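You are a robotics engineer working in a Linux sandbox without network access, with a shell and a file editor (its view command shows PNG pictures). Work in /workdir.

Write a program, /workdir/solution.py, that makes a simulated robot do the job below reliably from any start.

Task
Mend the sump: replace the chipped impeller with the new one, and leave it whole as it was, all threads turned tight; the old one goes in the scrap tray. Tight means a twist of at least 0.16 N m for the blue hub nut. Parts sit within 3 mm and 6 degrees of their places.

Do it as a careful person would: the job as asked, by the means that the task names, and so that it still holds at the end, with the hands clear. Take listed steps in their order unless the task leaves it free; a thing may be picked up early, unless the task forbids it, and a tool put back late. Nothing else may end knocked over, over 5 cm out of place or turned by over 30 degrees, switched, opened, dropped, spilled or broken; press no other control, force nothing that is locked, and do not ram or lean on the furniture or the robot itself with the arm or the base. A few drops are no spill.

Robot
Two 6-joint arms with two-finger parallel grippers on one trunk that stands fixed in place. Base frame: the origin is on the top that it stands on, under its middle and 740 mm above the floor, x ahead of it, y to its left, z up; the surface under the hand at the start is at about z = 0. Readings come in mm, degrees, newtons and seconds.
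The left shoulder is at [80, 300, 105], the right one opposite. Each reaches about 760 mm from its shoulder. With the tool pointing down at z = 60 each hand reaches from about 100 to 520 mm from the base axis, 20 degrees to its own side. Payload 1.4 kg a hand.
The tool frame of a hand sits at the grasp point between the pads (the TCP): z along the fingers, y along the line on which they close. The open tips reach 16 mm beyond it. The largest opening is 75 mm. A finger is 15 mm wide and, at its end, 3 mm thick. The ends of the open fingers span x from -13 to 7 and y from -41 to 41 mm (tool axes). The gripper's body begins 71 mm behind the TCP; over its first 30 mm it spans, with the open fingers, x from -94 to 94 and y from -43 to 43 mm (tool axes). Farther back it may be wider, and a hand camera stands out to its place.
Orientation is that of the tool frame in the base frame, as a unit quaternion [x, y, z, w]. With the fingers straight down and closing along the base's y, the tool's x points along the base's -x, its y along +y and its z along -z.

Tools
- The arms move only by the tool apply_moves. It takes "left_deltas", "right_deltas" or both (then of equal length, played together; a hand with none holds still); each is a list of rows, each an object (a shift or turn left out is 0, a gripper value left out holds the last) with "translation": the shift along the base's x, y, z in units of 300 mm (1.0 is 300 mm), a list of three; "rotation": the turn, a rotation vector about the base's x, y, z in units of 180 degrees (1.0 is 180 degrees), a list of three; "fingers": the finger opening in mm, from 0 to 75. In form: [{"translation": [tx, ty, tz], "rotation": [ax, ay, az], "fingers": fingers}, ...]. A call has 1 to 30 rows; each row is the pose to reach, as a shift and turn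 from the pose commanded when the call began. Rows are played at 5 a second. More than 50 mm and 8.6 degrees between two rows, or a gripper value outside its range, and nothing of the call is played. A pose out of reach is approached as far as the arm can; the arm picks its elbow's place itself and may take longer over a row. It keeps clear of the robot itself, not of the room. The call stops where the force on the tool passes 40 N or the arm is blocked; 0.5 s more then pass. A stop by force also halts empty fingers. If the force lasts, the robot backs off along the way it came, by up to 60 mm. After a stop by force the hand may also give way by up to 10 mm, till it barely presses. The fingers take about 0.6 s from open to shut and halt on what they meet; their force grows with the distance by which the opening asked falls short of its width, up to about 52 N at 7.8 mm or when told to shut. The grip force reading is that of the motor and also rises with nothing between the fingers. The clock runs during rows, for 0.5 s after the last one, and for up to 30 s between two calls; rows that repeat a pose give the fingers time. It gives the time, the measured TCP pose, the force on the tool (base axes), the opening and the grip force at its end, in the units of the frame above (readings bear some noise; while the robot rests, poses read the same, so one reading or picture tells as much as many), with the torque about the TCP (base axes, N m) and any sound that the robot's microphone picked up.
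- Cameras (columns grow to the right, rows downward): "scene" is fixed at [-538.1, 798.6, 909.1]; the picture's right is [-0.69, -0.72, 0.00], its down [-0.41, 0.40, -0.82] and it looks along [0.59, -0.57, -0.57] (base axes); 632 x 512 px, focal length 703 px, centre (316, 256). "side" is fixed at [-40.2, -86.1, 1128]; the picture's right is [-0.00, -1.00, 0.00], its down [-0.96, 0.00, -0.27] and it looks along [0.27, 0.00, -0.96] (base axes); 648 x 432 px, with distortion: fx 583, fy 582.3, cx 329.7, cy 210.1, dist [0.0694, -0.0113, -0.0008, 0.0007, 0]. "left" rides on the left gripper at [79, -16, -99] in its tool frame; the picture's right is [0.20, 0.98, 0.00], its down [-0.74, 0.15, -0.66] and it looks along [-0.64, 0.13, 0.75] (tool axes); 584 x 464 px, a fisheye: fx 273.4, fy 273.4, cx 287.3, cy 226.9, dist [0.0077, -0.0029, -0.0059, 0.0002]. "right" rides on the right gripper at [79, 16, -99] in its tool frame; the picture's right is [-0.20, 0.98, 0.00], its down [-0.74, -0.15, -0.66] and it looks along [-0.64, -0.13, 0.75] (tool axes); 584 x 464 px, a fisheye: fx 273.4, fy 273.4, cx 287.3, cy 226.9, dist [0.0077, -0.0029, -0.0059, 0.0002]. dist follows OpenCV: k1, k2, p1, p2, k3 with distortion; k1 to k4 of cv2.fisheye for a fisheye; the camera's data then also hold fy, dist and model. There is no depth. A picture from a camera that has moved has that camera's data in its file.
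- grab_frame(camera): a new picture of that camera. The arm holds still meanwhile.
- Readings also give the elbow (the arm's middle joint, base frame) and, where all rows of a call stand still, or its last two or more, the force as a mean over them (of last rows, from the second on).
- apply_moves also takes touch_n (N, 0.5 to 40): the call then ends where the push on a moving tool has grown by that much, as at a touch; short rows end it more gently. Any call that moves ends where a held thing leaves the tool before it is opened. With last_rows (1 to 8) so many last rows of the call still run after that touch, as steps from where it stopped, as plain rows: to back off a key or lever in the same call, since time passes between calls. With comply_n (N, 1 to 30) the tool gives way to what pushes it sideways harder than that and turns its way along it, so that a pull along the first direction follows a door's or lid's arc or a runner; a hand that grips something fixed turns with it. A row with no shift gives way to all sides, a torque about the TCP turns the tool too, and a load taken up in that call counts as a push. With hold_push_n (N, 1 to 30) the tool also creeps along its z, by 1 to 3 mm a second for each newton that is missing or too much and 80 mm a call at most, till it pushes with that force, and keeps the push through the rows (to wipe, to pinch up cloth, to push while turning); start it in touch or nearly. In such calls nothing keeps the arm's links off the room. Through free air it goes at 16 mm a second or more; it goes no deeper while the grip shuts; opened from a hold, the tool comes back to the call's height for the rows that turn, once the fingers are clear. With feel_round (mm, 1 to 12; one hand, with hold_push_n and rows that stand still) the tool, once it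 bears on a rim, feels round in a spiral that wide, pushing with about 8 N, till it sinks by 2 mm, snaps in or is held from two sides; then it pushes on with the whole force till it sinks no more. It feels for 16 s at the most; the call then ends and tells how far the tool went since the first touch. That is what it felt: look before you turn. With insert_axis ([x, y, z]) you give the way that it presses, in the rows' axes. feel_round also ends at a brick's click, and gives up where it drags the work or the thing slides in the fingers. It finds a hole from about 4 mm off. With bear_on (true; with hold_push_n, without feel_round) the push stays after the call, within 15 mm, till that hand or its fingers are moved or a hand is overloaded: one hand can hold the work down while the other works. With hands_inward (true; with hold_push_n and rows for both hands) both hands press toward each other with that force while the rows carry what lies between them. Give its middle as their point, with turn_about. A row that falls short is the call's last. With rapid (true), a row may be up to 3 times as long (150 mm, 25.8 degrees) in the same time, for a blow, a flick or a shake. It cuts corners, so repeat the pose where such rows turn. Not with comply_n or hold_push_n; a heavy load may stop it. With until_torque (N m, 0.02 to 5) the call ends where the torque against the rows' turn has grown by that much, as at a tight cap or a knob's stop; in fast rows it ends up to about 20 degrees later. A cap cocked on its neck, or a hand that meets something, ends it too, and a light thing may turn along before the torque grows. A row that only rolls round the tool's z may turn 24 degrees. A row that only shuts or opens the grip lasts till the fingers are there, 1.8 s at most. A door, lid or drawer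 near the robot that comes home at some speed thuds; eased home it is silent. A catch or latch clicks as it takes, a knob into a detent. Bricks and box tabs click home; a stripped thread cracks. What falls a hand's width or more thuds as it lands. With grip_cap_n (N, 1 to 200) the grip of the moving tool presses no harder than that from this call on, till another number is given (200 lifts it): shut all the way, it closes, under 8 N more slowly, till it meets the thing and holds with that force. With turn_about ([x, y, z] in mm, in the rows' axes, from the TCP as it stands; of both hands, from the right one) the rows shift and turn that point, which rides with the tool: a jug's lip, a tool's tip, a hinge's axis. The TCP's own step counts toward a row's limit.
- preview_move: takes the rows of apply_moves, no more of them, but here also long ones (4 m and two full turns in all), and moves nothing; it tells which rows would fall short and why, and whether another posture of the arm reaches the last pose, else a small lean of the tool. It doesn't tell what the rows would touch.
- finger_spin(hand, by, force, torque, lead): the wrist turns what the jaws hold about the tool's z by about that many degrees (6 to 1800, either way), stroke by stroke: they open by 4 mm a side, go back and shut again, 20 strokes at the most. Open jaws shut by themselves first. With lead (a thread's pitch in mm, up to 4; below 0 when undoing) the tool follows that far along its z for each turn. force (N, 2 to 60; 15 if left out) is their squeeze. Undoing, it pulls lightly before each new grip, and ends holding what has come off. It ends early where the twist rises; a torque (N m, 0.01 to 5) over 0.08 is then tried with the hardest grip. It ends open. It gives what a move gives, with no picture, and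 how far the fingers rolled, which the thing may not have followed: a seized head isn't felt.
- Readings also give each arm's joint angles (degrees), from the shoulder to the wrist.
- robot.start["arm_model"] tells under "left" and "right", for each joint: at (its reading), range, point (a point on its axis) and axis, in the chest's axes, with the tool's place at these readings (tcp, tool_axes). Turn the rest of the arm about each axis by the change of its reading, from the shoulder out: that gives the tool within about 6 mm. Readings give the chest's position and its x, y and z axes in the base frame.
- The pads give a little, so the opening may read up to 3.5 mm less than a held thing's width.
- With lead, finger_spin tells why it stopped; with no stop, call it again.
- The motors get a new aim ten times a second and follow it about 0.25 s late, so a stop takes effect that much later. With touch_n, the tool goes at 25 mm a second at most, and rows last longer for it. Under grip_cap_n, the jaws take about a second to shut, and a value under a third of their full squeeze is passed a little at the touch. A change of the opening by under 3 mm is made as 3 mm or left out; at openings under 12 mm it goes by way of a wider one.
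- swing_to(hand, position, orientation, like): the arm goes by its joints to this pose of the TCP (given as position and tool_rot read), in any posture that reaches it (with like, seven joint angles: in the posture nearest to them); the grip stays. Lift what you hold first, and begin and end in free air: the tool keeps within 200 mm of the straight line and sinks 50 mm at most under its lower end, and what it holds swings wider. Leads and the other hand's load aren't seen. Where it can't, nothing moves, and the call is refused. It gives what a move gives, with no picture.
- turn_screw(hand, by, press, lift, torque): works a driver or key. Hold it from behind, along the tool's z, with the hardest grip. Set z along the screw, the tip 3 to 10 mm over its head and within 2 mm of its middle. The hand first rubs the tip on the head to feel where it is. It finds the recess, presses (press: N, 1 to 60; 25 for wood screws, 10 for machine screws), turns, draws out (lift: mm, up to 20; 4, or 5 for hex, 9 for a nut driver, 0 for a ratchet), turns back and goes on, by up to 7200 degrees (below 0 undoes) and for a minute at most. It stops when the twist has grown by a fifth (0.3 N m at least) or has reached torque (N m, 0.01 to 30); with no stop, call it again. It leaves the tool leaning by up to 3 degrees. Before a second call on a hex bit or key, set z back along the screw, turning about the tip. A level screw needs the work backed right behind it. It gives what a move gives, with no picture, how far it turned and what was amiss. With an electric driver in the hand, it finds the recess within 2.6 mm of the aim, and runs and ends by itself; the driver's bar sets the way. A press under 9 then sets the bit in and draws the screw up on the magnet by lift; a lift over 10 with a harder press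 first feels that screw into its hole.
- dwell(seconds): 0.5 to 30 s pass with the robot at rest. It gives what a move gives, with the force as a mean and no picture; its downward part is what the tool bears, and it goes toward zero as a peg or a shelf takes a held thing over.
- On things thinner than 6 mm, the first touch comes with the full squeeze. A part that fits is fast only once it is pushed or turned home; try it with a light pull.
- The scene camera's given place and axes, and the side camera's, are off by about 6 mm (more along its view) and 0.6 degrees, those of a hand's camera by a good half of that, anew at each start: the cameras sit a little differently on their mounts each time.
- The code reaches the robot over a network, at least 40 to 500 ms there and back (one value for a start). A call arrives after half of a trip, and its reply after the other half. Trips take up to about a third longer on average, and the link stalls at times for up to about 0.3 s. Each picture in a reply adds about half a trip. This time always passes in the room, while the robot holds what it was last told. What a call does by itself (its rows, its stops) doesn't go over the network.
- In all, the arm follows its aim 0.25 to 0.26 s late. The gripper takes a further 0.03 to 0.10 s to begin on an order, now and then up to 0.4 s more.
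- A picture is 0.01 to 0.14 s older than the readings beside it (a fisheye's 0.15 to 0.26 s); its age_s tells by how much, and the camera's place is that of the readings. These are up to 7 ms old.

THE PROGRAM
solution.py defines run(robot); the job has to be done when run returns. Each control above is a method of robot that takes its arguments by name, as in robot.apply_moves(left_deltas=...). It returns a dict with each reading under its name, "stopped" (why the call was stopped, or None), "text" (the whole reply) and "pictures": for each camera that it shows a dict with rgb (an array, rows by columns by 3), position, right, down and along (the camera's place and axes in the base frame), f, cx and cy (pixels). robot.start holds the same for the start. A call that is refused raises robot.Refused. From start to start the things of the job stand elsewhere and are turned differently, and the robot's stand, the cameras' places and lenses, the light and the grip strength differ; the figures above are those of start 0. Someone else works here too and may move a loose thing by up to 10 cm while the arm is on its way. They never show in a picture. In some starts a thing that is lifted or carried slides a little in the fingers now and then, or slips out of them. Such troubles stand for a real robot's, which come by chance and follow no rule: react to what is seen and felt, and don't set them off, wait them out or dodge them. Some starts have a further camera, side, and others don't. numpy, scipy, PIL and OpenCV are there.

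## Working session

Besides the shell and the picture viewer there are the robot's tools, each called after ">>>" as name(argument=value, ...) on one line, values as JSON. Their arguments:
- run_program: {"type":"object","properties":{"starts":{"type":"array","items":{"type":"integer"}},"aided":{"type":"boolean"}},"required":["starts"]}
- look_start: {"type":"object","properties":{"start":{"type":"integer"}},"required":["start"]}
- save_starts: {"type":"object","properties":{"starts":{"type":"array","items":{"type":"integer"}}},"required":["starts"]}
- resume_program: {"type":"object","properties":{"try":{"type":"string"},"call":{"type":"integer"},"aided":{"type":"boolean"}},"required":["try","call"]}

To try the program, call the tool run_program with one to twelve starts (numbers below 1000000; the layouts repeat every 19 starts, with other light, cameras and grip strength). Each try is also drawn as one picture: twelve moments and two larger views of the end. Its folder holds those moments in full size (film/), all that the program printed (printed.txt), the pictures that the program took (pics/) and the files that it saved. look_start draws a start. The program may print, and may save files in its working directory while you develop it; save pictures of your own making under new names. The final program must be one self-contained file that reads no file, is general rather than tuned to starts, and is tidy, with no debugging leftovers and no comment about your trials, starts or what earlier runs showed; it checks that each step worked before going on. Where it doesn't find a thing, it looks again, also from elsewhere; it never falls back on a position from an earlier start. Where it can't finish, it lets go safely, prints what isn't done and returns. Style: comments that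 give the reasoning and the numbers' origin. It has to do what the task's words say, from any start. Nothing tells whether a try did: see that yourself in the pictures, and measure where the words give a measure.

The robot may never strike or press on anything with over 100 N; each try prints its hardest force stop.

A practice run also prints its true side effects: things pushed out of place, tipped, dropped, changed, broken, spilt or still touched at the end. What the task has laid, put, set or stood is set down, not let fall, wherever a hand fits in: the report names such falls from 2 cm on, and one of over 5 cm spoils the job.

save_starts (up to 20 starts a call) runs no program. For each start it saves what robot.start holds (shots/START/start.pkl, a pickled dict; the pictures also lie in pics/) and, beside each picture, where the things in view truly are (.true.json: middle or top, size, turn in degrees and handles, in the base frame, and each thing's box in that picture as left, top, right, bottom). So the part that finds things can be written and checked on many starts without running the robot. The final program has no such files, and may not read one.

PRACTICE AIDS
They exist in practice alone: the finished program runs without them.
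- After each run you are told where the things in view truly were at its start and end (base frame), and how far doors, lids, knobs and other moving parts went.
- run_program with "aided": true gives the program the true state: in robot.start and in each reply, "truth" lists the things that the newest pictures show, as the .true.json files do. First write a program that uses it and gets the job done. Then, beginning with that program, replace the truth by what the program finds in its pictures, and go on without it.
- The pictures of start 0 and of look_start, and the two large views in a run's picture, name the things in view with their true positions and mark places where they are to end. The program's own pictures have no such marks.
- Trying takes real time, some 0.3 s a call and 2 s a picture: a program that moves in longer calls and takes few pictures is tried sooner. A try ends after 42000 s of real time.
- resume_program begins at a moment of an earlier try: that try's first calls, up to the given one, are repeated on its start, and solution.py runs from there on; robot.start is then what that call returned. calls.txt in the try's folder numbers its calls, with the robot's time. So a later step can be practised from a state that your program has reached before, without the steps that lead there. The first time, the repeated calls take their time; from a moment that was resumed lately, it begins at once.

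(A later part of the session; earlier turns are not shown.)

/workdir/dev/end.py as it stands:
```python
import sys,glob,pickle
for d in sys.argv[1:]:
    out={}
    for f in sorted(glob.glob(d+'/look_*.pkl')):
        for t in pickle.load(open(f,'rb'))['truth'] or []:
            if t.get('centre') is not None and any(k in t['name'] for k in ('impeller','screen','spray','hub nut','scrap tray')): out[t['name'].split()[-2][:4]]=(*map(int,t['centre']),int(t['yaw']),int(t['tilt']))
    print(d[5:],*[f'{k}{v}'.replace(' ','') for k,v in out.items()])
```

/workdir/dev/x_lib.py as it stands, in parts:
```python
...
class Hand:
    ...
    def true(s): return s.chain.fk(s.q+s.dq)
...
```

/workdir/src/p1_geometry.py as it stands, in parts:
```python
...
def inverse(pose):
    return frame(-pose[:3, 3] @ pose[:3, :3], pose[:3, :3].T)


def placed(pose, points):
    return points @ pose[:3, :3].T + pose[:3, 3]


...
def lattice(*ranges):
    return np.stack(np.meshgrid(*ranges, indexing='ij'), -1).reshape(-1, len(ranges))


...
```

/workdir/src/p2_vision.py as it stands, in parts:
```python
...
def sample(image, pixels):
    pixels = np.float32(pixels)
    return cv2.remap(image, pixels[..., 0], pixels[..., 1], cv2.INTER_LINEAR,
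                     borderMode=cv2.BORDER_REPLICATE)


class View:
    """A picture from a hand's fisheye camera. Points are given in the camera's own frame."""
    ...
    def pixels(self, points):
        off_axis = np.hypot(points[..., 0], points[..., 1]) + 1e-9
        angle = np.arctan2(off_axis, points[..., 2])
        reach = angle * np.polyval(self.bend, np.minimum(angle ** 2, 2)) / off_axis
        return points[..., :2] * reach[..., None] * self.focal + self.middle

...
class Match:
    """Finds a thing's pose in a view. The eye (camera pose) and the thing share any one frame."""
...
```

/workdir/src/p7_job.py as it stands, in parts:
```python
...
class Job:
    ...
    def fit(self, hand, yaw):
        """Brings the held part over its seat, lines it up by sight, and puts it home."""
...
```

View /tmp/m.png

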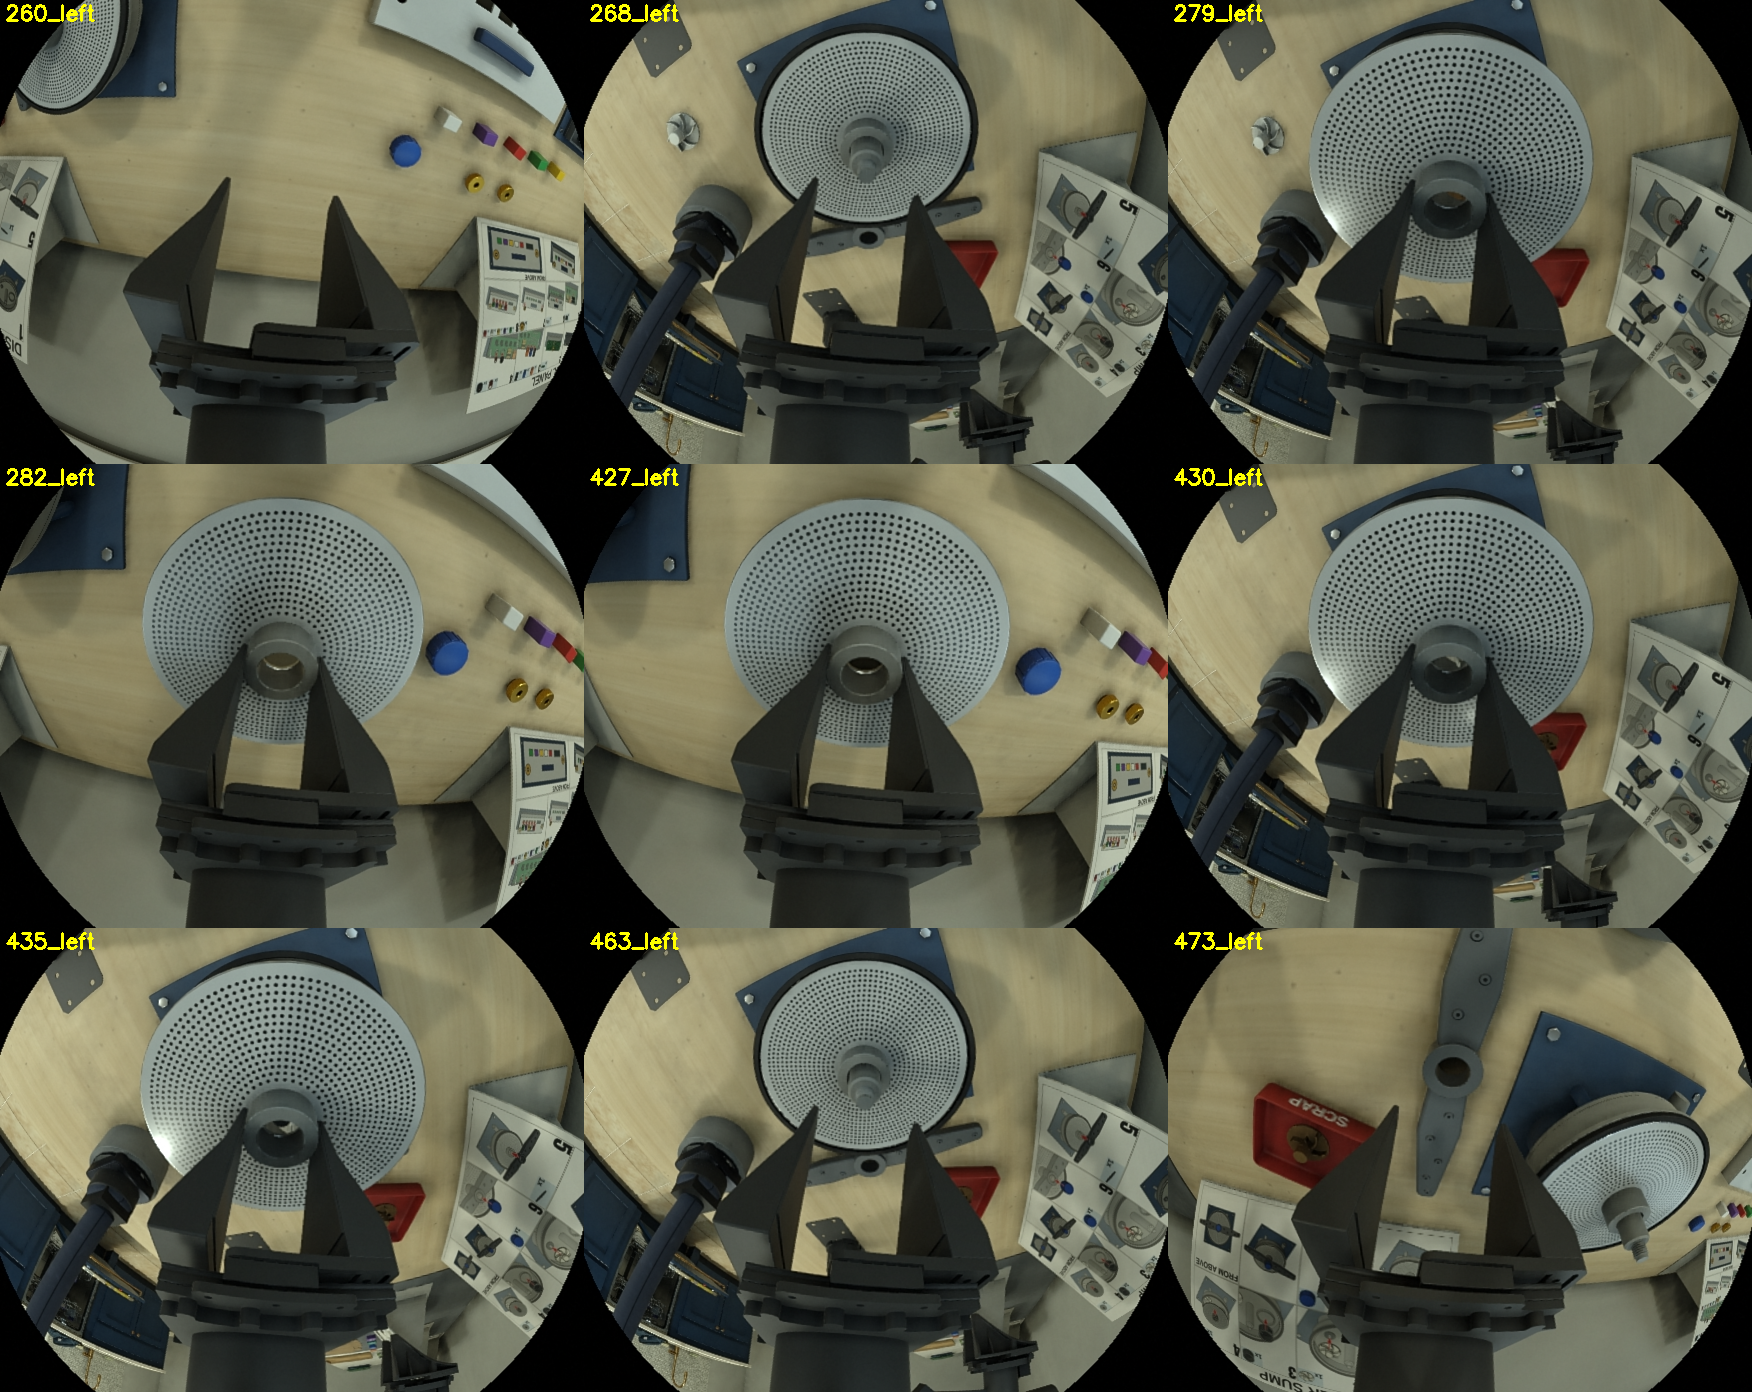

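```bash
cd /workdir; python3 dev/end.py runs/029_* runs/030_* 2>&1 | cut -c1-220
```

```text
029_start1 new(233,-86,58,4,0) filt(232,-40,83,-90,0) spra(233,-40,104,-90,0) hub(233,-40,125,26,0) scra(238,-238,13,-77,0) chip(240,-239,15,-92,0)
029_start12 new(233,14,58,-118,0) filt(233,60,83,-83,0) spra(233,60,104,-90,0) hub(233,60,125,34,0) scra(292,-211,13,-109,0) chip(294,-213,15,-79,0)
029_start13 new(333,64,58,28,0) filt(334,110,83,-90,0) spra(334,110,104,-90,0) hub(333,110,125,12,0) scra(360,-156,13,-119,0) chip(359,-159,15,-75,0)
029_start14 new(283,14,58,-129,0) filt(283,60,83,-90,0) spra(284,60,104,-90,0) hub(283,60,125,25,0) scra(243,-229,13,-69,0) chip(245,-233,15,-85,0)
029_start15 new(283,-36,58,29,0) filt(283,9,83,-90,0) spra(283,10,104,-90,0) hub(283,10,125,8,0) scra(258,-183,13,-76,0) chip(262,-186,15,-76,0)
029_start17 new(233,-36,58,32,0) filt(234,10,83,-90,0) spra(233,10,104,-90,0) hub(233,10,125,14,0) scra(285,-296,13,-123,0) chip(286,-299,15,-108,0)
029_start2 new(283,14,58,158,0) filt(283,60,83,-90,0) spra(283,59,104,-90,0) hub(283,60,125,25,0) scra(245,-247,13,-117,0) chip(247,-250,15,-87,0)
029_start5 new(233,-36,58,97,0) filt(233,10,83,-90,0) spra(233,10,104,-91,0) hub(233,10,125,-37,0) scra(238,-254,13,-70,0) chip(239,-254,15,-84,0)
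029_start6 new(283,14,58,83,0) filt(283,60,83,-90,0) spra(283,61,104,-90,0) hub(283,60,125,3,0) scra(233,-224,13,-120,0) chip(233,-228,15,-75,0)
029_start7 new(233,-36,58,168,0) filt(234,10,83,-90,0) spra(233,10,104,-89,0) hub(233,10,125,-73,0) scra(234,-231,13,-95,0) chip(238,-231,15,-79,0)
029_start8 new(333,-36,58,-96,0) filt(334,10,83,-90,0) spra(334,10,104,-90,0) hub(333,10,125,14,0) scra(297,-162,13,-93,0) chip(297,-163,15,-78,0)
029_start9 new(333,-36,58,-15,0) filt(333,10,83,-90,0) spra(332,10,104,-90,0) hub(333,10,146,27,1) scra(387,-288,13,-90,0) chip(390,-288,15,-106,0)
030_start19 new(283,14,58,-136,0) filt(283,60,83,-84,0) spra(283,60,104,-90,0) hub(283,60,125,41,0) scra(314,-146,13,-71,0) chip(316,-146,15,-71,0)
030_start22 new(333,14,58,-128,0) filt(333,59,83,-90,0) spra(333,60,104,-89,0) hub(333,60,125,32,0) scra(271,-165,13,-68,0) chip(273,-166,15,-69,0)
030_start23 new(333,-136,58,-65,0) filt(333,-90,83,-90,0) spra(333,-91,104,-90,0) hub(333,-90,125,27,0) scra(331,-361,13,-121,0) chip(336,-367,15,-121,0)
030_start27 new(333,-36,58,-96,0) filt(334,10,83,-90,0) spra(334,10,104,-89,0) hub(333,10,125,29,0) scra(297,-163,13,-93,0) chip(299,-166,15,-78,0)
030_start29 new(233,-136,58,27,0) filt(233,-91,83,-90,0) spra(233,-91,104,-90,0) hub(233,-90,125,17,0) scra(238,-326,13,-123,0) chip(239,-327,15,-108,0)
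030_start32 new(333,64,58,45,0) filt(333,110,83,-90,0) spra(333,110,104,-90,0) hub(333,110,125,24,0) scra(360,-156,13,-119,0) chip(360,-159,15,-74,0)
030_start35 new(333,64,58,105,0) filt(333,110,83,-90,0) spra(334,110,104,-90,0) hub(333,110,125,9,0) scra(361,-158,13,-62,0) chip(362,-159,15,-76,0)
030_start37 new(283,64,58,-76,0) filt(283,110,83,-90,0) spra(283,110,104,-90,0) hub(283,110,125,25,0) scra(300,-169,13,-97,0) chip(302,-171,15,-21,0)
030_start47 new(333,-36,58,86,0) filt(333,9,83,-90,0) spra(333,10,104,-90,0) hub(333,10,125,0,0) scra(387,-288,13,-90,0) chip(390,-292,15,-106,0)
030_start50 new(233,14,58,-120,0) filt(233,60,83,-90,0) spra(233,60,104,-90,0) hub(233,60,125,12,0) scra(292,-211,13,-109,0) chip(291,-213,15,-79,0)
030_start52 new(283,14,58,-38,0) filt(283,60,83,-90,0) spra(283,59,104,-90,0) hub(283,60,125,21,0) scra(243,-229,13,-69,0) chip(245,-230,15,-84,0)
030_start9 new(333,-36,58,87,0) filt(334,10,83,-91,0) spra(333,9,104,-90,0) hub(333,10,125,27,0) scra(387,-288,13,-90,0) chip(390,-288,15,-106,0)
```

```bash
cd /workdir; cat src/p1_geometry.py | head -80; cat runs/033_start214/log.txt | grep -n -E "STEP|PLAN|FIND filter|INSPECT filter" | cut -c1-200 | head -70
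```

```text
"""Mend the sump: swap the chipped impeller for the new one and close the sump again.

The nut, the spray arm and the filter screen come off in turn and are set down on bare table, the
impellers are swapped, and the three parts go back.

The arms' readings are some millimetres and degrees off, while the parts fit within a millimetre.
The sump, though, is bolted down square to the robot and its shape is known, so it serves as the
calibration target: every picture that shows it tells where that hand truly is. Hence all places
are given in the sump's frame: the base's axes, with the origin on the table under the sump's post.
Lengths are in mm, angles in degrees, forces in N, and poses are 4 x 4 matrices.
"""
import contextlib
import functools
import heapq
import itertools
from collections import namedtuple

import cv2
import numpy as np
from scipy.ndimage import minimum_filter1d
from scipy.spatial.transform import Rotation


class GiveUp(Exception):
    """The job cannot be finished; the text says why."""


class Mishap(Exception):
    """A step went wrong in a way that another try may mend."""


# ---------------------------------------------------------------------------------------------
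# Geometry
# ---------------------------------------------------------------------------------------------

def spin(x=0.0, y=0.0, z=0.0):
    """The rotation matrix of a rotation vector."""
    return cv2.Rodrigues(np.radians([x, y, z]))[0]


def frame(place=(0, 0, 0), axes=np.eye(3)):
    pose = np.eye(4)
    pose[:3, :3], pose[:3, 3] = axes, place
    return pose


def inverse(pose):
    return frame(-pose[:3, 3] @ pose[:3, :3], pose[:3, :3].T)


def placed(pose, points):
    return points @ pose[:3, :3].T + pose[:3, 3]


def raised(pose, height):
    return frame((0, 0, height)) @ pose


def step(old, new):
    """The shift and the rotation vector, as six numbers, that lead from one pose to another."""
    turn = Rotation.from_matrix(new[:3, :3] @ old[:3, :3].T).as_rotvec()
    return np.r_[new[:3, 3] - old[:3, 3], np.degrees(turn)]


def stepped(pose, by, pivot=None):
    """The pose after such a step; it turns about the pivot, else about its own origin."""
    pivot = pose[:3, 3] if pivot is None else pivot
    turn = spin(*by[3:])
    return frame(pivot + by[:3] - turn @ pivot, turn) @ pose


def wrapped(angle):
    return (angle + 180) % 360 - 180


def yaw_of(pose):
    """The turn about the vertical, read off the y axis, which a hand's tilt leaves level."""
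    return np.degrees(np.arctan2(-pose[0, 1], pose[1, 1]))


1:STEP 0 c0 begin
27:  PLAN spray arm left from [ 0.  0. 94.] to [105. 165.   0.] yaws -90 -15 tilt 3 cpu 2.2
28:  PLAN filter screen left from [ 0.  0. 72.] to [150. 300.   0.] yaws -135 0 tilt 0 cpu 0.4
29:  PLAN hub nut right from [  0.   0. 115.] to [  75. -150.    0.] yaws 120 60 tilt 3 cpu 2.2
30:STEP 57 c22 take_off hub nut
36:  PLAN hub nut right from [  0.   0. 115.] to [  75. -150.    0.] yaws 120 60 tilt 3 cpu 0.7 5
161:STEP 400 c149 take_off spray arm
168:  PLAN spray arm left from [ 0.  0. 94.] to [105. 165.   0.] yaws -90 -15 tilt 3 cpu 0.2 5
189:STEP 455 c173 take_off filter screen
195:  PLAN filter screen left from [ 0.  0. 72.] to [150. 300.   0.] yaws 30 0 tilt 0 cpu 0.3 5
198:  INSPECT filter screen [-0.1  0.1  0.1 -0.6 -0.  -0. ] screen_shape:1.00/82 d[-0.1  0.1  2.1 -0.6 -0.  -0. ]
218:  FIND filter screen True [150.3 300.6  -0.6] yaw -30.0 screen_shape:1.00/97 d[-0.8 -0.3 -0.7  0.3  0.6 -0. ]
219:STEP 509 c199 scrap chipped impeller
223:  PLAN chipped impeller right from [  0. -46.  47.] to [   6. -265.    3.] yaws 15 20 tilt 0 cpu 0.2 5
242:STEP 544 !!!! Mishap the chipped impeller slipped out of the right hand
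243:STEP 544 c217 search chipped impeller
247:STEP 550 c220 scrap chipped impeller
253:  PLAN chipped impeller right from [-12. -35.  54.] to [   6. -265.    3.] yaws -36 20 tilt 18 cpu 0.9 5
292:STEP 622 c258 put_on new impeller
309:  PLAN new impeller right from [-170.  121.   -1.] to [  0. -46.  47.] yaws 165 15 tilt 0 cpu 3.0 5
351:STEP 706 c302 snap_on right
352:STEP 706 c302 slip_on right
356:STEP   -> True
368:STEP   -> True
374:STEP 729 c319 put_on filter screen
378:  PLAN filter screen left from [150. 301.  -1.] to [ 0.  0. 72.] yaws 0 30 tilt 0 cpu 0.3 5
381:  FIND filter screen True [151.  299.9  -0.3] yaw -30.0 screen_shape:1.00/98 d[ 0.7 -0.7  0.3  0.1  0.6 -0. ]
411:STEP 788 c353 slip_on left
416:STEP   -> True
421:  INSPECT filter screen [ 0.1 -0.3  0.2 -0.5 -0.2  0. ] screen_shape:1.00/81 d[-0.4  0.5  1.9 -0.5 -0.2 -0. ]
422:STEP 799 c361 put_on spray arm
426:  PLAN spray arm left from [107. 167.  -1.] to [ 0.  0. 94.] yaws -14 -90 tilt 3 cpu 0.2 5
460:STEP 860 c396 slip_on left
465:STEP   -> True
471:STEP 871 !!!! Mishap the spray arm is not where it was
472:STEP 871 c404 search spray arm
475:STEP 876 c406 put_on spray arm
479:  PLAN spray arm left from [-0.  1. 95.] to [ 0.  0. 94.] yaws -80 -90 tilt 4 cpu 0.1 5
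506:STEP 931 c433 slip_on left
511:STEP   -> True
517:STEP 942 c441 put_on hub nut
521:  PLAN hub nut right from [  76. -150.   -2.] to [  0.   0. 115.] yaws 60 120 tilt 6 cpu 0.5 5
552:STEP 997 c473 start_nut right
560:STEP   -> True
563:STEP 1012 c482 tighten_nut
670:STEP 1321 c585 finish
```

```bash
cd /workdir; for r in 029_start12 030_start19; do echo == $r; awk '/^STEP.*(take_off filter|put_on filter)/{p=1} /^STEP.*(scrap|put_on spray)/{p=0} p' runs/$r/log.txt | grep -v -E "refused|fits" | sed -E 's/ F \[[^]]*\] T \[[^]]*\]//' | cut -c1-190; done
```

```text
== 029_start12
STEP 472 c187 take_off filter screen
476 l travel<look_at<take_off [105.  293.7 173.6] yaw 11 tilt 3.9 w 55.1 
  LOOK 21 l True shape:1.00/27 d[ 0.1  0.  -3.6  0.3  0.1 -0.1] S [238.3  61.3   1.3] 
480 l travel<make_way<plan [ 35.3 296.3 185.1] yaw 15 tilt 6.0 w 55.1 
481 l set_fingers<plan<reach_for [ 35.3 296.2 185.1] yaw 15 tilt 6.0 w 51.2 
483 r set_fingers<plan<reach_for [  37.6 -417.9  184.3] yaw -15 tilt 3.8 w 51.2 
  PLAN filter screen left from [ 0.  0. 72.] to [135. 300.   0.] yaws -120 15 tilt 0 cpu 0.3 5
489 l travel<reach_for<take_off [ -1.3   2.2 164.7] yaw -120 tilt 2.1 w 51.2 
  LOOK 22 l True shape:0.99/206 d[ 0.1 -0.9  0.6 -0.  -0.1 -0.1] S [239.   60.2   2.3] 
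  INSPECT filter screen [ 0.3 -0.1  0.5  0.4  0.4 -0. ] screen_shape:1.00/80 d[ 0.3 -0.1  2.5  0.4  0.4 -0. ]
493 l slide<reach_for<take_off [ -0.5   0.2 123.4] yaw -120 tilt 0.4 w 51.2 
494 l settle<reach_for<take_off [ -0.4   1.2 116.9] yaw -120 tilt 0.2 w 51.2 
495 l settle<reach_for<take_off [  0.1   1.1 115.1] yaw -120 tilt 0.3 w 51.2 
496 l slide<reach_for<take_off [ 0.7 -1.2 96.1] yaw -120 tilt 0.3 w 51.2 
497 l settle<reach_for<take_off [-0.7  0.5 94.7] yaw -119 tilt 0.3 w 51.2 
498 l settle<reach_for<take_off [ 0.1 -0.2 94.6] yaw -120 tilt 0.1 w 51.2 
500 l set_fingers<take<pick_up [ 0.3 -0.3 94.6] yaw -120 tilt 0.1 w 37.3 
502 l slide<lift<pick_up [  2.2  -1.1 151.8] yaw -120 tilt 0.1 w 37.3 part [  2.2  -1.  129.2] sl 0.0 ([235.0, 57.0, 140.0], -90.0, 0)
503 l settle<lift<pick_up [  1.1  -1.5 154.3] yaw -120 tilt 0.3 w 37.3 part [  1.1  -1.3 131.7] sl 0.2 ([235.0, 57.0, 143.0], -90.0, 0)
  LOOK 23 l True screen_shape:0.83/73 d[0.2 0.1 0.9 0.1 2.  0. ] shape:0.96/68 d[-0.3  0.7  0.4  0.1 -0.1  0.1] S [239.4  60.8   3.2] inhand [-0.3  0.2 22.5]
511 l travel<set_down<park [136.7 301.7  73.8] yaw 14 tilt 0.3 w 37.0 part [136.9 301.9  51.3] sl 0.4 ([370.0, 359.0, 62.0], 46.0, 0)
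  LOOK 24 l False screen_shape:0.89/78 d[-0.8 -0.2  2.8 -0.5  6.9 -0. ] shape:0.00/0 d[0. 0. 0. 0. 0. 0.] S [239.2  61.2   1.5] inhand [-0.7  0.  25.2]
514 l slide<set_down<park [135.5 301.1  42. ] yaw 15 tilt 0.3 w 37.0 part [136.2 301.1  16.8] sl 0.5 ([368.0, 359.0, 28.0], 47.0, 1)
516 l settle<set_down<park [133.6 299.8  38.6] yaw 15 tilt 0.6 w 37.0 part [134.1 299.8  13.4] sl 0.2 ([366.0, 359.0, 25.0], 47.0, 1)
517 l slide<lower<set_down [133.7 300.3  25.2] yaw 15 tilt 0.6 w 37.0 part [134.2 300.4   0. ] sl 0.2 ([367.0, 359.0, 12.0], 47.0, 0)
518 l relax<set_down<park [132.8 300.5  25.3] yaw 15 tilt 0.7 w 37.0 part [133.2 300.5   0.2] sl 0.4 ([367.0, 359.0, 12.0], 47.0, 0)
520 l set_fingers<let_go<set_down [133.3 300.   25.2] yaw 15 tilt 0.7 w 51.2 
521 l slide<set_down<park [133.3 300.7  85.5] yaw 15 tilt 1.7 w 51.2 
  LOOK 25 l False shape:0.00/0 d[0. 0. 0. 0. 0. 0.] S [239.1  61.2   1.5] 
  FIND filter screen True [133.4 300.8  -1. ] yaw 135.1 screen_shape:0.99/95 d[ 0.3  0.3 -1.1  0.2  0.4 -0. ]
STEP 667 c306 put_on filter screen
674 r travel<make_way<plan [  37.3 -419.8  183.4] yaw -15 tilt 3.9 w 29.0 
675 l set_fingers<plan<reach_for [ 32.7 294.3 181.4] yaw 15 tilt 6.1 w 51.2 
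676 r set_fingers<plan<reach_for [  37.3 -419.8  183.4] yaw -15 tilt 3.9 w 50.8 
  PLAN filter screen left from [133. 301.  -1.] to [ 0.  0. 72.] yaws 15 -120 tilt 0 cpu 0.2 5
680 l travel<reach_for<fetch [132.9 300.9  89.9] yaw 15 tilt 0.3 w 51.2 
  LOOK 36 l False shape:0.00/0 d[0. 0. 0. 0. 0. 0.] S [239.2  61.2   1.5] 
  FIND filter screen True [134.  299.4  -1.1] yaw 135.1 screen_shape:1.00/96 d[ 0.5 -1.3 -0.1  0.4  0.6 -0. ]
684 l slide<reach_for<fetch [133.3 301.   48.3] yaw 15 tilt 0.3 w 51.2 
684 l settle<reach_for<fetch [134.2 300.5  43.6] yaw 15 tilt 0.2 w 51.2 
686 l settle<reach_for<fetch [134.3 299.3  43.1] yaw 15 tilt 0.1 w 51.2 
687 l slide<reach_for<fetch [133.9 299.   21.4] yaw 15 tilt 0.1 w 51.2 
688 l set_fingers<take<pick_up [133.9 298.3  20.9] yaw 15 tilt 0.1 w 37.3 
690 l slide<lift<pick_up [133.3 298.9  46.9] yaw 15 tilt 1.0 w 37.3 part [133.3 298.9  24.9] sl 0.9 ([367.0, 358.0, 36.0], 47.0, 1)
691 l settle<lift<pick_up [134.5 298.7  50.4] yaw 15 tilt 0.2 w 37.3 part [134.7 298.8  28.3] sl 0.2 ([368.0, 358.0, 40.0], 47.0, 0)
692 l settle<lift<pick_up [134.5 298.1  52.4] yaw 15 tilt 0.1 w 37.3 part [134.9 298.2  30.4] sl 0.1 ([367.0, 358.0, 41.0], 47.0, 0)
  LOOK 37 l False screen_shape:0.86/76 d[-1.9  0.1  4.7 -0.5 10.8 -0. ] shape:0.00/0 d[0. 0. 0. 0. 0. 0.] S [239.4  61.2   1.5] inhand [-0.6  0.1 21.4]
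700 l travel<fit<put_on [  0.    1.5 154.9] yaw -119 tilt 0.7 w 37.0 part [ -0.4   1.  133.5] sl 0.1 ([233.0, 62.0, 143.0], -83.0, 1)
  LOOK 38 l True screen_shape:0.83/73 d[-1.8  0.1  1.6  0.7 10.1  0. ] shape:1.00/63 d[-0.1  0.2  0.6  0.1 -0.1 -0.1] S [239.4  60.7   3.3] inhand [ 0.3  0.2 21.7]
703 l settle<fit<put_on [ -1.6  -0.2 154.4] yaw -120 tilt 0.6 w 37.0 part [ -1.5   0.1 132.7] sl 0.7 ([232.0, 59.0, 143.0], -84.0, 1)
704 l slide<fit<put_on [  1.   -0.8 146.7] yaw -120 tilt 0.9 w 37.0 part [  1.5  -0.4 125. ] sl 0.3 ([234.0, 59.0, 135.0], -84.0, 1)
705 l settle<fit<put_on [  0.7  -0.7 145.3] yaw -120 tilt 0.9 w 37.0 part [  1.1  -0.2 123.6] sl 0.3 ([234.0, 59.0, 134.0], -84.0, 1)
706 l settle<fit<put_on [  0.4  -0.3 145.5] yaw -120 tilt 0.8 w 37.0 part [  0.9   0.1 123.7] sl 0.2 ([234.0, 60.0, 134.0], -84.0, 1)
  LOOK 39 l True screen_shape:0.85/75 d[-0.4  0.1  0.1  0.2  2.7  0. ] shape:0.98/63 d[ 0.2 -0.7  1.1 -0.1 -0.1 -0.1] S [239.2  60.3   1.2] inhand [ 0.3  0.3 21.9]
709 l settle<fit<put_on [  0.2   0.1 145. ] yaw -120 tilt 0.7 w 37.0 part [  0.8   0.4 123.1] sl 0.0 ([234.0, 60.0, 134.0], -84.0, 1)
710 l settle<fit<put_on [ -1.1   0.4 145.2] yaw -120 tilt 0.7 w 37.0 part [ -0.5   0.6 123.3] sl 0.0 ([233.0, 60.0, 134.0], -84.0, 1)
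711 l settle<fit<put_on [ -0.    0.1 145.5] yaw -119 tilt 0.7 w 37.0 part [  0.6   0.3 123.6] sl 0.3 ([233.0, 59.0, 134.0], -83.0, 1)
712 l settle<fit<put_on [ -1.1   0.1 145.1] yaw -120 tilt 0.7 w 37.0 part [ -0.5   0.3 123.3] sl 0.1 ([232.0, 59.0, 134.0], -84.0, 1)
713 l settle<fit<put_on [ -1.3  -0.6 145.1] yaw -120 tilt 0.7 w 37.0 part [ -0.6  -0.4 123.2] sl 0.1 ([232.0, 59.0, 134.0], -84.0, 1)
714 l settle<fit<put_on [ -0.9  -0.3 145.1] yaw -120 tilt 0.7 w 37.0 part [ -0.2  -0.1 123.2] sl 0.1 ([232.0, 59.0, 134.0], -84.0, 1)
715 l settle<fit<put_on [ -0.7  -0.7 145.1] yaw -120 tilt 0.7 w 37.0 part [ -0.   -0.5 123.2] sl 0.3 ([233.0, 59.0, 134.0], -84.0, 1)
716 l settle<fit<put_on [ -0.7   0.4 141.2] yaw -120 tilt 0.7 w 37.0 part [ -0.1   0.7 119.3] sl 0.1 ([232.0, 60.0, 131.0], -84.0, 1)
717 l settle<fit<put_on [ -1.3   0.6 141.7] yaw -120 tilt 0.7 w 37.0 part [ -0.8   0.9 119.8] sl 0.1 ([232.0, 60.0, 131.0], -84.0, 1)
718 l settle<fit<put_on [ -0.9   0.8 141.2] yaw -120 tilt 0.7 w 37.0 part [ -0.3   1.1 119.4] sl 0.2 ([232.0, 60.0, 131.0], -84.0, 1)
719 l settle<fit<put_on [ -0.1  -0.6 142.3] yaw -120 tilt 0.7 w 37.0 part [  0.5  -0.4 120.4] sl 0.0 ([233.0, 58.0, 131.0], -84.0, 1)
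720 l settle<fit<put_on [ -0.7  -1.7 141.8] yaw -120 tilt 0.7 w 37.0 part [ -0.1  -1.4 119.9] sl 0.0 ([233.0, 58.0, 131.0], -84.0, 1)
721 l settle<fit<put_on [ -0.7  -1.7 141.8] yaw -120 tilt 0.7 w 37.0 part [ -0.1  -1.4 119.9] sl 0.0 ([233.0, 58.0, 131.0], -84.0, 1)
722 l settle<fit<put_on [ -0.2  -0.4 141.5] yaw -120 tilt 0.7 w 37.0 part [  0.4  -0.1 119.6] sl 0.1 ([232.0, 59.0, 130.0], -84.0, 1)
723 l settle<fit<put_on [ -1.1   0.1 139.6] yaw -120 tilt 0.3 w 37.0 part [ -0.6   0.3 117.8] sl 0.4 ([231.0, 59.0, 129.0], -84.0, 1)
724 l settle<fit<put_on [ -1.1   0.1 139.6] yaw -120 tilt 0.3 w 37.0 part [ -0.6   0.3 117.8] sl 0.4 ([231.0, 59.0, 129.0], -84.0, 1)
726 l settle<fit<put_on [ -1.1  -0.2 139.4] yaw -120 tilt 0.6 w 37.0 part [ -0.5   0.1 117.5] sl 0.1 ([232.0, 59.0, 129.0], -84.0, 1)
726 l settle<fit<put_on [ -1.   -0.2 139.5] yaw -120 tilt 0.8 w 37.0 part [ -0.4   0.1 117.7] sl 0.1 ([232.0, 59.0, 129.0], -84.0, 1)
728 l settle<fit<put_on [ -0.3  -0.1 139.4] yaw -120 tilt 0.7 w 37.0 part [  0.3   0.2 117.5] sl 0.0 ([232.0, 59.0, 129.0], -84.0, 1)
STEP 728 c346 slip_on left
729 l slide<lower<slip_on [ -0.1  -2.2 136.2] yaw -120 tilt 1.7 w 37.0 part [  0.8  -2.4 114.3] sl 1.5 ([233.0, 57.0, 126.0], -84.0, 2)
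STEP   feel
732 l feel_in<slip_on<g [  0.   -2.5 136.6] yaw -120 tilt 1.8 w 37.0 part [  1.   -2.8 114.8] sl 1.6 ([233.0, 57.0, 126.0], -84.0, 2)
736 l feel_in<slip_on<g [  0.   -2.5 136.7] yaw -120 tilt 1.8 w 37.0 part [  1.   -2.8 114.8] sl 1.7 ([234.0, 57.0, 126.0], -84.0, 2)
740 l feel_in<slip_on<g [  1.5  -1.7 136.6] yaw -120 tilt 1.7 w 37.0 part [  2.4  -1.9 114.7] sl 1.5 ([234.0, 57.0, 126.0], -84.0, 1)
743 l feel_in<slip_on<g [  1.4  -1.8 135.9] yaw -120 tilt 1.3 w 37.0 part [  2.3  -1.8 114.1] sl 1.1 ([234.0, 57.0, 126.0], -84.0, 1)
747 l feel_in<slip_on<g [ -0.3  -2.4 136.3] yaw -120 tilt 1.7 w 37.0 part [  0.7  -2.5 114.5] sl 1.4 ([234.0, 58.0, 126.0], -84.0, 2)
751 l feel_in<slip_on<g [ -1.    1.5 129.3] yaw -120 tilt 0.8 w 37.0 part [ -0.3   1.5 107.4] sl 0.5 ([233.0, 61.0, 119.0], -84.0, 1)
STEP   feel -> True
753 l slide<lower<slip_on [-0.6 -0.5 94. ] yaw -120 tilt 0.8 w 37.0 part [ 0.1 -0.4 72.1] sl 0.6 ([233.0, 60.0, 84.0], -83.0, 1)
STEP   -> True
754 l relax<fit<put_on [-0.3  0.2 94.5] yaw -120 tilt 0.8 w 37.0 part [ 0.3  0.3 72.6] sl 0.6 ([233.0, 60.0, 84.0], -83.0, 1)
755 l set_fingers<let_go<fit [-0.1 -0.2 94. ] yaw -120 tilt 0.8 w 51.2 
757 l slide<withdraw<put_on [  1.3   0.6 163.7] yaw -119 tilt 2.9 w 51.2 
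  LOOK 40 l True shape:0.99/208 d[ 0.6 -0.4  0.2 -0.   0.1 -0.1] S [239.2  60.1   3.3] 
  INSPECT filter screen [ 0.9 -0.4  0.3  0.2  0.4  0.3] screen_shape:1.00/81 d[ 0.6 -0.6  1.7  0.2  0.4 -0. ]
== 030_start19
STEP 428 c170 take_off filter screen
431 l travel<look_at<take_off [103.6 294.7 175.9] yaw 9 tilt 4.3 w 55.0 
  LOOK 21 l True shape:1.00/30 d[-0.8  1.  -3.9  0.5  0.4 -0.2] S [276.1  59.7   0.3] 
435 l travel<make_way<plan [ -3.2 298.7 185.8] yaw 15 tilt 3.7 w 55.0 
436 l set_fingers<plan<reach_for [ -3.7 298.8 185.7] yaw 15 tilt 3.8 w 51.0 
437 r set_fingers<plan<reach_for [  -1.8 -415.2  185.2] yaw -15 tilt 2.4 w 50.8 
  PLAN filter screen left from [ 0.  0. 72.] to [135. 300.   0.] yaws -90 15 tilt 0 cpu 0.2 5
442 l travel<reach_for<take_off [ -1.1   0.6 167.2] yaw -90 tilt 2.1 w 51.0 
  LOOK 22 l True shape:0.97/214 d[ 0.1 -0.4 -0.5  0.   0.  -0.1] S [278.1  59.2   2.7] 
  INSPECT filter screen [ 0.3 -0.1  0.3  0.4  0.3 -0. ] screen_shape:1.00/81 d[ 0.3 -0.1  2.3  0.4  0.3 -0. ]
446 l slide<reach_for<take_off [ -0.7   0.7 122.8] yaw -90 tilt 0.3 w 51.0 
447 l settle<reach_for<take_off [  0.7  -0.2 118.8] yaw -90 tilt 0.3 w 51.0 
448 l settle<reach_for<take_off [  0.5   0.  115.2] yaw -90 tilt 0.1 w 51.0 
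449 l slide<reach_for<take_off [-0.6  0.4 94.7] yaw -90 tilt 0.1 w 51.0 
450 l set_fingers<take<pick_up [-1.1  0.7 92.5] yaw -90 tilt 0.2 w 37.2 
452 l slide<lift<pick_up [ -0.6   1.2 149.6] yaw -90 tilt 0.2 w 37.1 part [ -0.7   0.5 129.1] sl 0.2 ([283.0, 60.0, 139.0], -85.0, 0)
453 l settle<lift<pick_up [ -0.2   0.6 152.6] yaw -90 tilt 0.2 w 37.1 part [ -0.2  -0.1 132.1] sl 0.2 ([283.0, 59.0, 142.0], -85.0, 0)
  LOOK 23 l True screen_shape:0.85/75 d[ 0.3  0.1 -0.8 -0.2 -3.3 -0. ] shape:0.95/78 d[-1.   0.5 -0.8  0.3  0.1  0.1] S [278.2  59.6   3.7] inhand [ 0.1  0.1 21.7]
460 l travel<set_down<park [135.1 299.9  73.6] yaw 15 tilt 0.4 w 37.0 part [134.8 299.9  51.9] sl 0.4 ([418.0, 357.0, 65.0], 21.0, 1)
  LOOK 24 l False screen_shape:0.83/73 d[-0.8 -0.5  2.2 -0.2  7.  -0. ] shape:0.00/0 d[0. 0. 0. 0. 0. 0.] S [277.7  60.    0.6] inhand [-0.2 -0.4 21.8]
463 l slide<set_down<park [135.7 299.6  40.8] yaw 15 tilt 0.3 w 37.0 part [136.  299.1  19. ] sl 0.4 ([418.0, 357.0, 30.0], 21.0, 1)
464 l settle<set_down<park [135.1 301.1  34.9] yaw 15 tilt 0.4 w 37.0 part [135.3 300.6  13. ] sl 0.2 ([418.0, 359.0, 24.0], 22.0, 1)
465 l slide<lower<set_down [134.8 301.   21.2] yaw 15 tilt 0.4 w 37.0 part [135.  300.5  -0.6] sl 0.2 ([418.0, 359.0, 11.0], 22.0, 0)
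466 l relax<set_down<park [134.5 301.   21.7] yaw 15 tilt 0.5 w 37.0 part [134.7 300.5  -0.1] sl 0.1 ([418.0, 359.0, 11.0], 22.0, 0)
468 l set_fingers<let_go<set_down [135.  301.1  21.7] yaw 15 tilt 0.4 w 51.0 
469 l slide<set_down<park [134.4 301.   81.7] yaw 15 tilt 1.2 w 51.0 
  LOOK 25 l False shape:0.00/0 d[0. 0. 0. 0. 0. 0.] S [277.5  59.9   0.6] 
  FIND filter screen True [134.1 300.6  -0.7] yaw 105.1 screen_shape:0.98/94 d[-0.6  0.2 -0.6 -0.   0.4 -0. ]
STEP 622 c294 put_on filter screen
628 l travel<make_way<plan [ -5.5 296.  183.2] yaw 15 tilt 3.8 w 28.8 
629 l set_fingers<plan<reach_for [ -5.1 296.  183.2] yaw 15 tilt 3.9 w 50.8 
631 r set_fingers<plan<reach_for [  -3.  -414.7  181.2] yaw -15 tilt 1.8 w 50.6 
  PLAN filter screen left from [134. 301.  -1.] to [ 0.  0. 72.] yaws 0 -105 tilt 0 cpu 0.2 5
634 l travel<reach_for<fetch [134.6 300.9  91. ] yaw 1 tilt 0.7 w 50.8 
  LOOK 36 l False shape:0.83/10 d[-1.8  1.   0.2 -0.   0.1 -0.2] S [277.3  59.9   0.7] 
  FIND filter screen True [135.1 300.2  -1. ] yaw 105.1 screen_shape:0.99/97 d[ 1.  -0.5 -0.4  0.3  0.6 -0. ]
637 l slide<reach_for<fetch [134.2 300.8  50.6] yaw 0 tilt 0.6 w 50.8 
638 l settle<reach_for<fetch [134.3 300.6  43.5] yaw 0 tilt 0.2 w 50.8 
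639 l settle<reach_for<fetch [134.5 300.3  41.7] yaw 0 tilt 0.1 w 50.8 
640 l slide<reach_for<fetch [136.8 299.2  24.1] yaw -0 tilt 0.2 w 50.8 
641 l settle<reach_for<fetch [135.3 299.4  21.7] yaw -0 tilt 0.1 w 50.8 
643 l set_fingers<take<pick_up [135.1 299.4  21.1] yaw -0 tilt 0.2 w 36.8 
645 l slide<lift<pick_up [134.2 299.2  43.6] yaw -0 tilt 0.8 w 36.8 part [133.9 299.2  21.5] sl 0.6 ([417.0, 359.0, 33.0], 22.0, 1)
646 l settle<lift<pick_up [134.8 300.   50.1] yaw 0 tilt 0.7 w 36.8 part [134.6 299.9  28. ] sl 0.5 ([417.0, 359.0, 39.0], 22.0, 0)
646 l settle<lift<pick_up [134.8 299.4  51.9] yaw -0 tilt 0.5 w 36.8 part [134.6 299.4  29.8] sl 0.3 ([418.0, 359.0, 41.0], 22.0, 0)
  LOOK 37 l False screen_shape:0.89/79 d[-1.2  0.3  3.6 -0.2 11.2  0. ] shape:0.00/0 d[0. 0. 0. 0. 0. 0.] S [277.7  59.9   0.7] inhand [ 0.3  0.3 21.5]
653 l travel<fit<put_on [ -0.3   1.4 157.4] yaw -105 tilt 0.5 w 36.8 part [ -0.    1.6 135.9] sl 0.2 ([283.0, 62.0, 145.0], -83.0, 0)
  LOOK 38 l True screen_shape:0.75/67 d[ 0.  -0.3 -1.3  0.  -3.1 -0. ] shape:0.99/75 d[ 0.3 -0.5  0.1  0.2 -0.1 -0. ] S [277.6  59.    1.7] inhand [ 0.9 -0.  21.2]
656 l settle<fit<put_on [ -1.9  -0.5 156.3] yaw -105 tilt 0.2 w 36.8 part [ -1.7   0.3 135.1] sl 0.3 ([282.0, 60.0, 145.0], -84.0, 0)
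657 l settle<fit<put_on [ -1.2  -0.4 154.2] yaw -105 tilt 0.4 w 36.8 part [ -1.2   0.5 133. ] sl 0.2 ([282.0, 60.0, 144.0], -84.0, 0)
658 l slide<fit<put_on [  1.2  -1.8 147.5] yaw -105 tilt 0.2 w 36.8 part [  1.3  -1.  126.3] sl 0.3 ([284.0, 58.0, 137.0], -84.0, 0)
659 l settle<fit<put_on [  0.1  -2.2 144. ] yaw -105 tilt 0.3 w 36.8 part [  0.2  -1.3 122.8] sl 0.2 ([283.0, 58.0, 134.0], -84.0, 0)
660 l settle<fit<put_on [  0.1  -1.2 143.3] yaw -105 tilt 0.4 w 36.8 part [  0.2  -0.3 122.1] sl 0.2 ([283.0, 58.0, 132.0], -84.0, 0)
  LOOK 39 l True screen_shape:0.80/71 d[ 0.1 -0.2  0.1 -0.1  0.2 -0. ] shape:0.94/84 d[ 0.7  0.9 -0.4  0.2 -0.2  0.1] S [278.2  59.2   2.2] inhand [ 1.  -0.2 21.3]
662 l settle<fit<put_on [ -0.3  -1.8 143.5] yaw -105 tilt 0.3 w 36.8 part [ -0.3  -0.8 122.2] sl 0.1 ([283.0, 59.0, 132.0], -84.0, 0)
663 l settle<fit<put_on [  0.2  -1.5 143.5] yaw -105 tilt 0.3 w 36.8 part [  0.2  -0.4 122.2] sl 0.1 ([283.0, 59.0, 132.0], -84.0, 0)
664 l settle<fit<put_on [  0.2  -1.4 144. ] yaw -105 tilt 0.2 w 36.8 part [  0.1  -0.4 122.7] sl 0.1 ([283.0, 59.0, 133.0], -84.0, 0)
665 l settle<fit<put_on [  0.2  -1.4 144. ] yaw -105 tilt 0.2 w 36.8 part [  0.1  -0.4 122.7] sl 0.1 ([283.0, 59.0, 133.0], -84.0, 0)
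666 l settle<fit<put_on [ -0.1  -1.1 144.1] yaw -105 tilt 0.3 w 36.8 part [ -0.1  -0.  122.8] sl 0.1 ([283.0, 59.0, 133.0], -84.0, 0)
667 l settle<fit<put_on [  0.   -0.4 142.9] yaw -105 tilt 0.3 w 36.8 part [ -0.    0.6 121.6] sl 0.1 ([283.0, 59.0, 132.0], -83.0, 0)
668 l settle<fit<put_on [  0.1  -0.5 142.5] yaw -105 tilt 0.2 w 36.8 part [  0.1   0.5 121.3] sl 0.1 ([283.0, 59.0, 131.0], -83.0, 0)
669 l settle<fit<put_on [ -0.1  -0.3 141.2] yaw -105 tilt 0.4 w 36.8 part [ -0.2   0.8 119.9] sl 0.2 ([283.0, 60.0, 131.0], -83.0, 0)
670 l settle<fit<put_on [ -1.   -0.7 140.8] yaw -105 tilt 0.2 w 36.8 part [ -1.    0.3 119.5] sl 0.2 ([283.0, 60.0, 130.0], -84.0, 0)
671 l settle<fit<put_on [ -0.2   0.  140.8] yaw -105 tilt 0.2 w 36.8 part [ -0.2   1.  119.5] sl 0.2 ([283.0, 60.0, 130.0], -84.0, 0)
672 l settle<fit<put_on [  0.4  -1.3 142.5] yaw -105 tilt 0.3 w 36.8 part [  0.5  -0.4 121.2] sl 0.3 ([284.0, 58.0, 132.0], -84.0, 0)
673 l settle<fit<put_on [  0.5  -1.8 143. ] yaw -105 tilt 0.4 w 36.8 part [  0.5  -0.9 121.7] sl 0.5 ([284.0, 58.0, 132.0], -84.0, 0)
674 l settle<fit<put_on [  0.7  -1.2 141.5] yaw -105 tilt 0.2 w 36.8 part [  0.7  -0.3 120.2] sl 0.1 ([283.0, 59.0, 131.0], -84.0, 0)
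675 l settle<fit<put_on [  0.1  -0.4 140. ] yaw -105 tilt 0.3 w 36.8 part [  0.1   0.7 118.7] sl 0.1 ([283.0, 60.0, 129.0], -84.0, 0)
676 l settle<fit<put_on [ -0.2  -0.9 138.6] yaw -105 tilt 0.4 w 36.8 part [ -0.3   0.2 117.3] sl 0.2 ([283.0, 60.0, 128.0], -84.0, 0)
STEP 676 c332 slip_on left
677 l slide<lower<slip_on [ -0.4  -0.7 125.2] yaw -105 tilt 0.6 w 36.8 part [ -0.5   0.5 103.9] sl 0.4 ([283.0, 60.0, 114.0], -84.0, 1)
678 l slide<lower<slip_on [  0.4  -0.7 122.1] yaw -105 tilt 0.5 w 36.8 part [  0.3   0.4 100.8] sl 0.3 ([283.0, 59.0, 111.0], -84.0, 1)
679 l slide<lower<slip_on [ -0.1  -0.1 117.8] yaw -105 tilt 0.7 w 36.8 part [-0.2  1.1 96.5] sl 0.5 ([283.0, 60.0, 107.0], -84.0, 1)
680 l slide<lower<slip_on [ 0.  -1.2 93.4] yaw -105 tilt 0.3 w 36.8 part [-0.  -0.2 72.1] sl 0.1 ([283.0, 60.0, 83.0], -84.0, 0)
STEP   -> True
681 l relax<fit<put_on [-0.5 -0.5 93.5] yaw -105 tilt 0.5 w 36.8 part [-0.6  0.6 72.2] sl 0.3 ([283.0, 60.0, 83.0], -84.0, 0)
683 l set_fingers<let_go<fit [-0.2 -0.9 93.4] yaw -105 tilt 0.4 w 50.8 
684 l slide<withdraw<put_on [  0.8   0.2 162.7] yaw -105 tilt 0.9 w 50.8 
  LOOK 40 l True shape:0.99/226 d[ 0.5 -0.1  1.  -0.1  0.1  0.1] S [277.9  58.8   2.8] 
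  INSPECT filter screen [ 0.6  0.   1.1  0.3  0.4 -0.1] screen_shape:1.00/82 d[ 1.2 -0.6  1.9  0.3  0.4  0. ]
```

```bash
cd /workdir; cat > /tmp/pol.py <<'E'
import sys,pickle,glob,cv2,numpy as np
src=''.join(open(f).read() for f in sorted(glob.glob('/workdir/src/p[1-7]*.py')))
exec(src)
def load(run,n):
    d=pickle.load(open(f'/workdir/runs/{run}/look_{n:03d}.pkl','rb')); pic=dict(d['pic']); pic['rgb']=cv2.imdecode(pic['rgb'],1)
    return d,View(pic)
if __name__=='__main__':
    out=[]
    for run,n in [('029_start12',22),('029_start12',23),('029_start12',25),('029_start12',37),('029_start12',39)]:
        d,v=load(run,n)
        if d['held']: rel=inverse(d['mount'])@d['in_hand']
        else:
            m=Match(v,d['eye'],screen_shape,d['parts']['filter screen'][1],v.blind).fit([3,3,3,2,2,.01],d['parts']['filter screen'][1][:3,3]); rel=inverse(d['eye'])@m.pose
        g=lattice(np.arange(-90,90,.3),np.arange(-90,90,.3),[2.8]).reshape(600,600,3)
        out.append(np.uint8(sample(v.image,v.pixels(placed(rel,g))))[...,::-1])
    out.append(out[0]*0)
    cv2.imwrite('/tmp/m.png',np.vstack([np.hstack(out[:3]),np.hstack(out[3:])]))
E
python3 /tmp/pol.py; python3 - <<'E'
import json,glob
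f=sorted(glob.glob('/workdir/shots/*/pics/000_scene.true.json'))[:1] or sorted(glob.glob('/workdir/shots/*/*true.json'))[:1]
print(f)
for t in json.load(open(f[0])):
    if any(k in str(t.get('name')) for k in ('impeller','screen','spray','nut','goal')): print(t)
E
```

```text
['/workdir/shots/0/pics/000_scene.true.json']Traceback (most recent call last):
  File "<stdin>", line 5, in <module>
  File "<stdin>", line 5, in <genexpr>
AttributeError: 'str' object has no attribute 'get'
```

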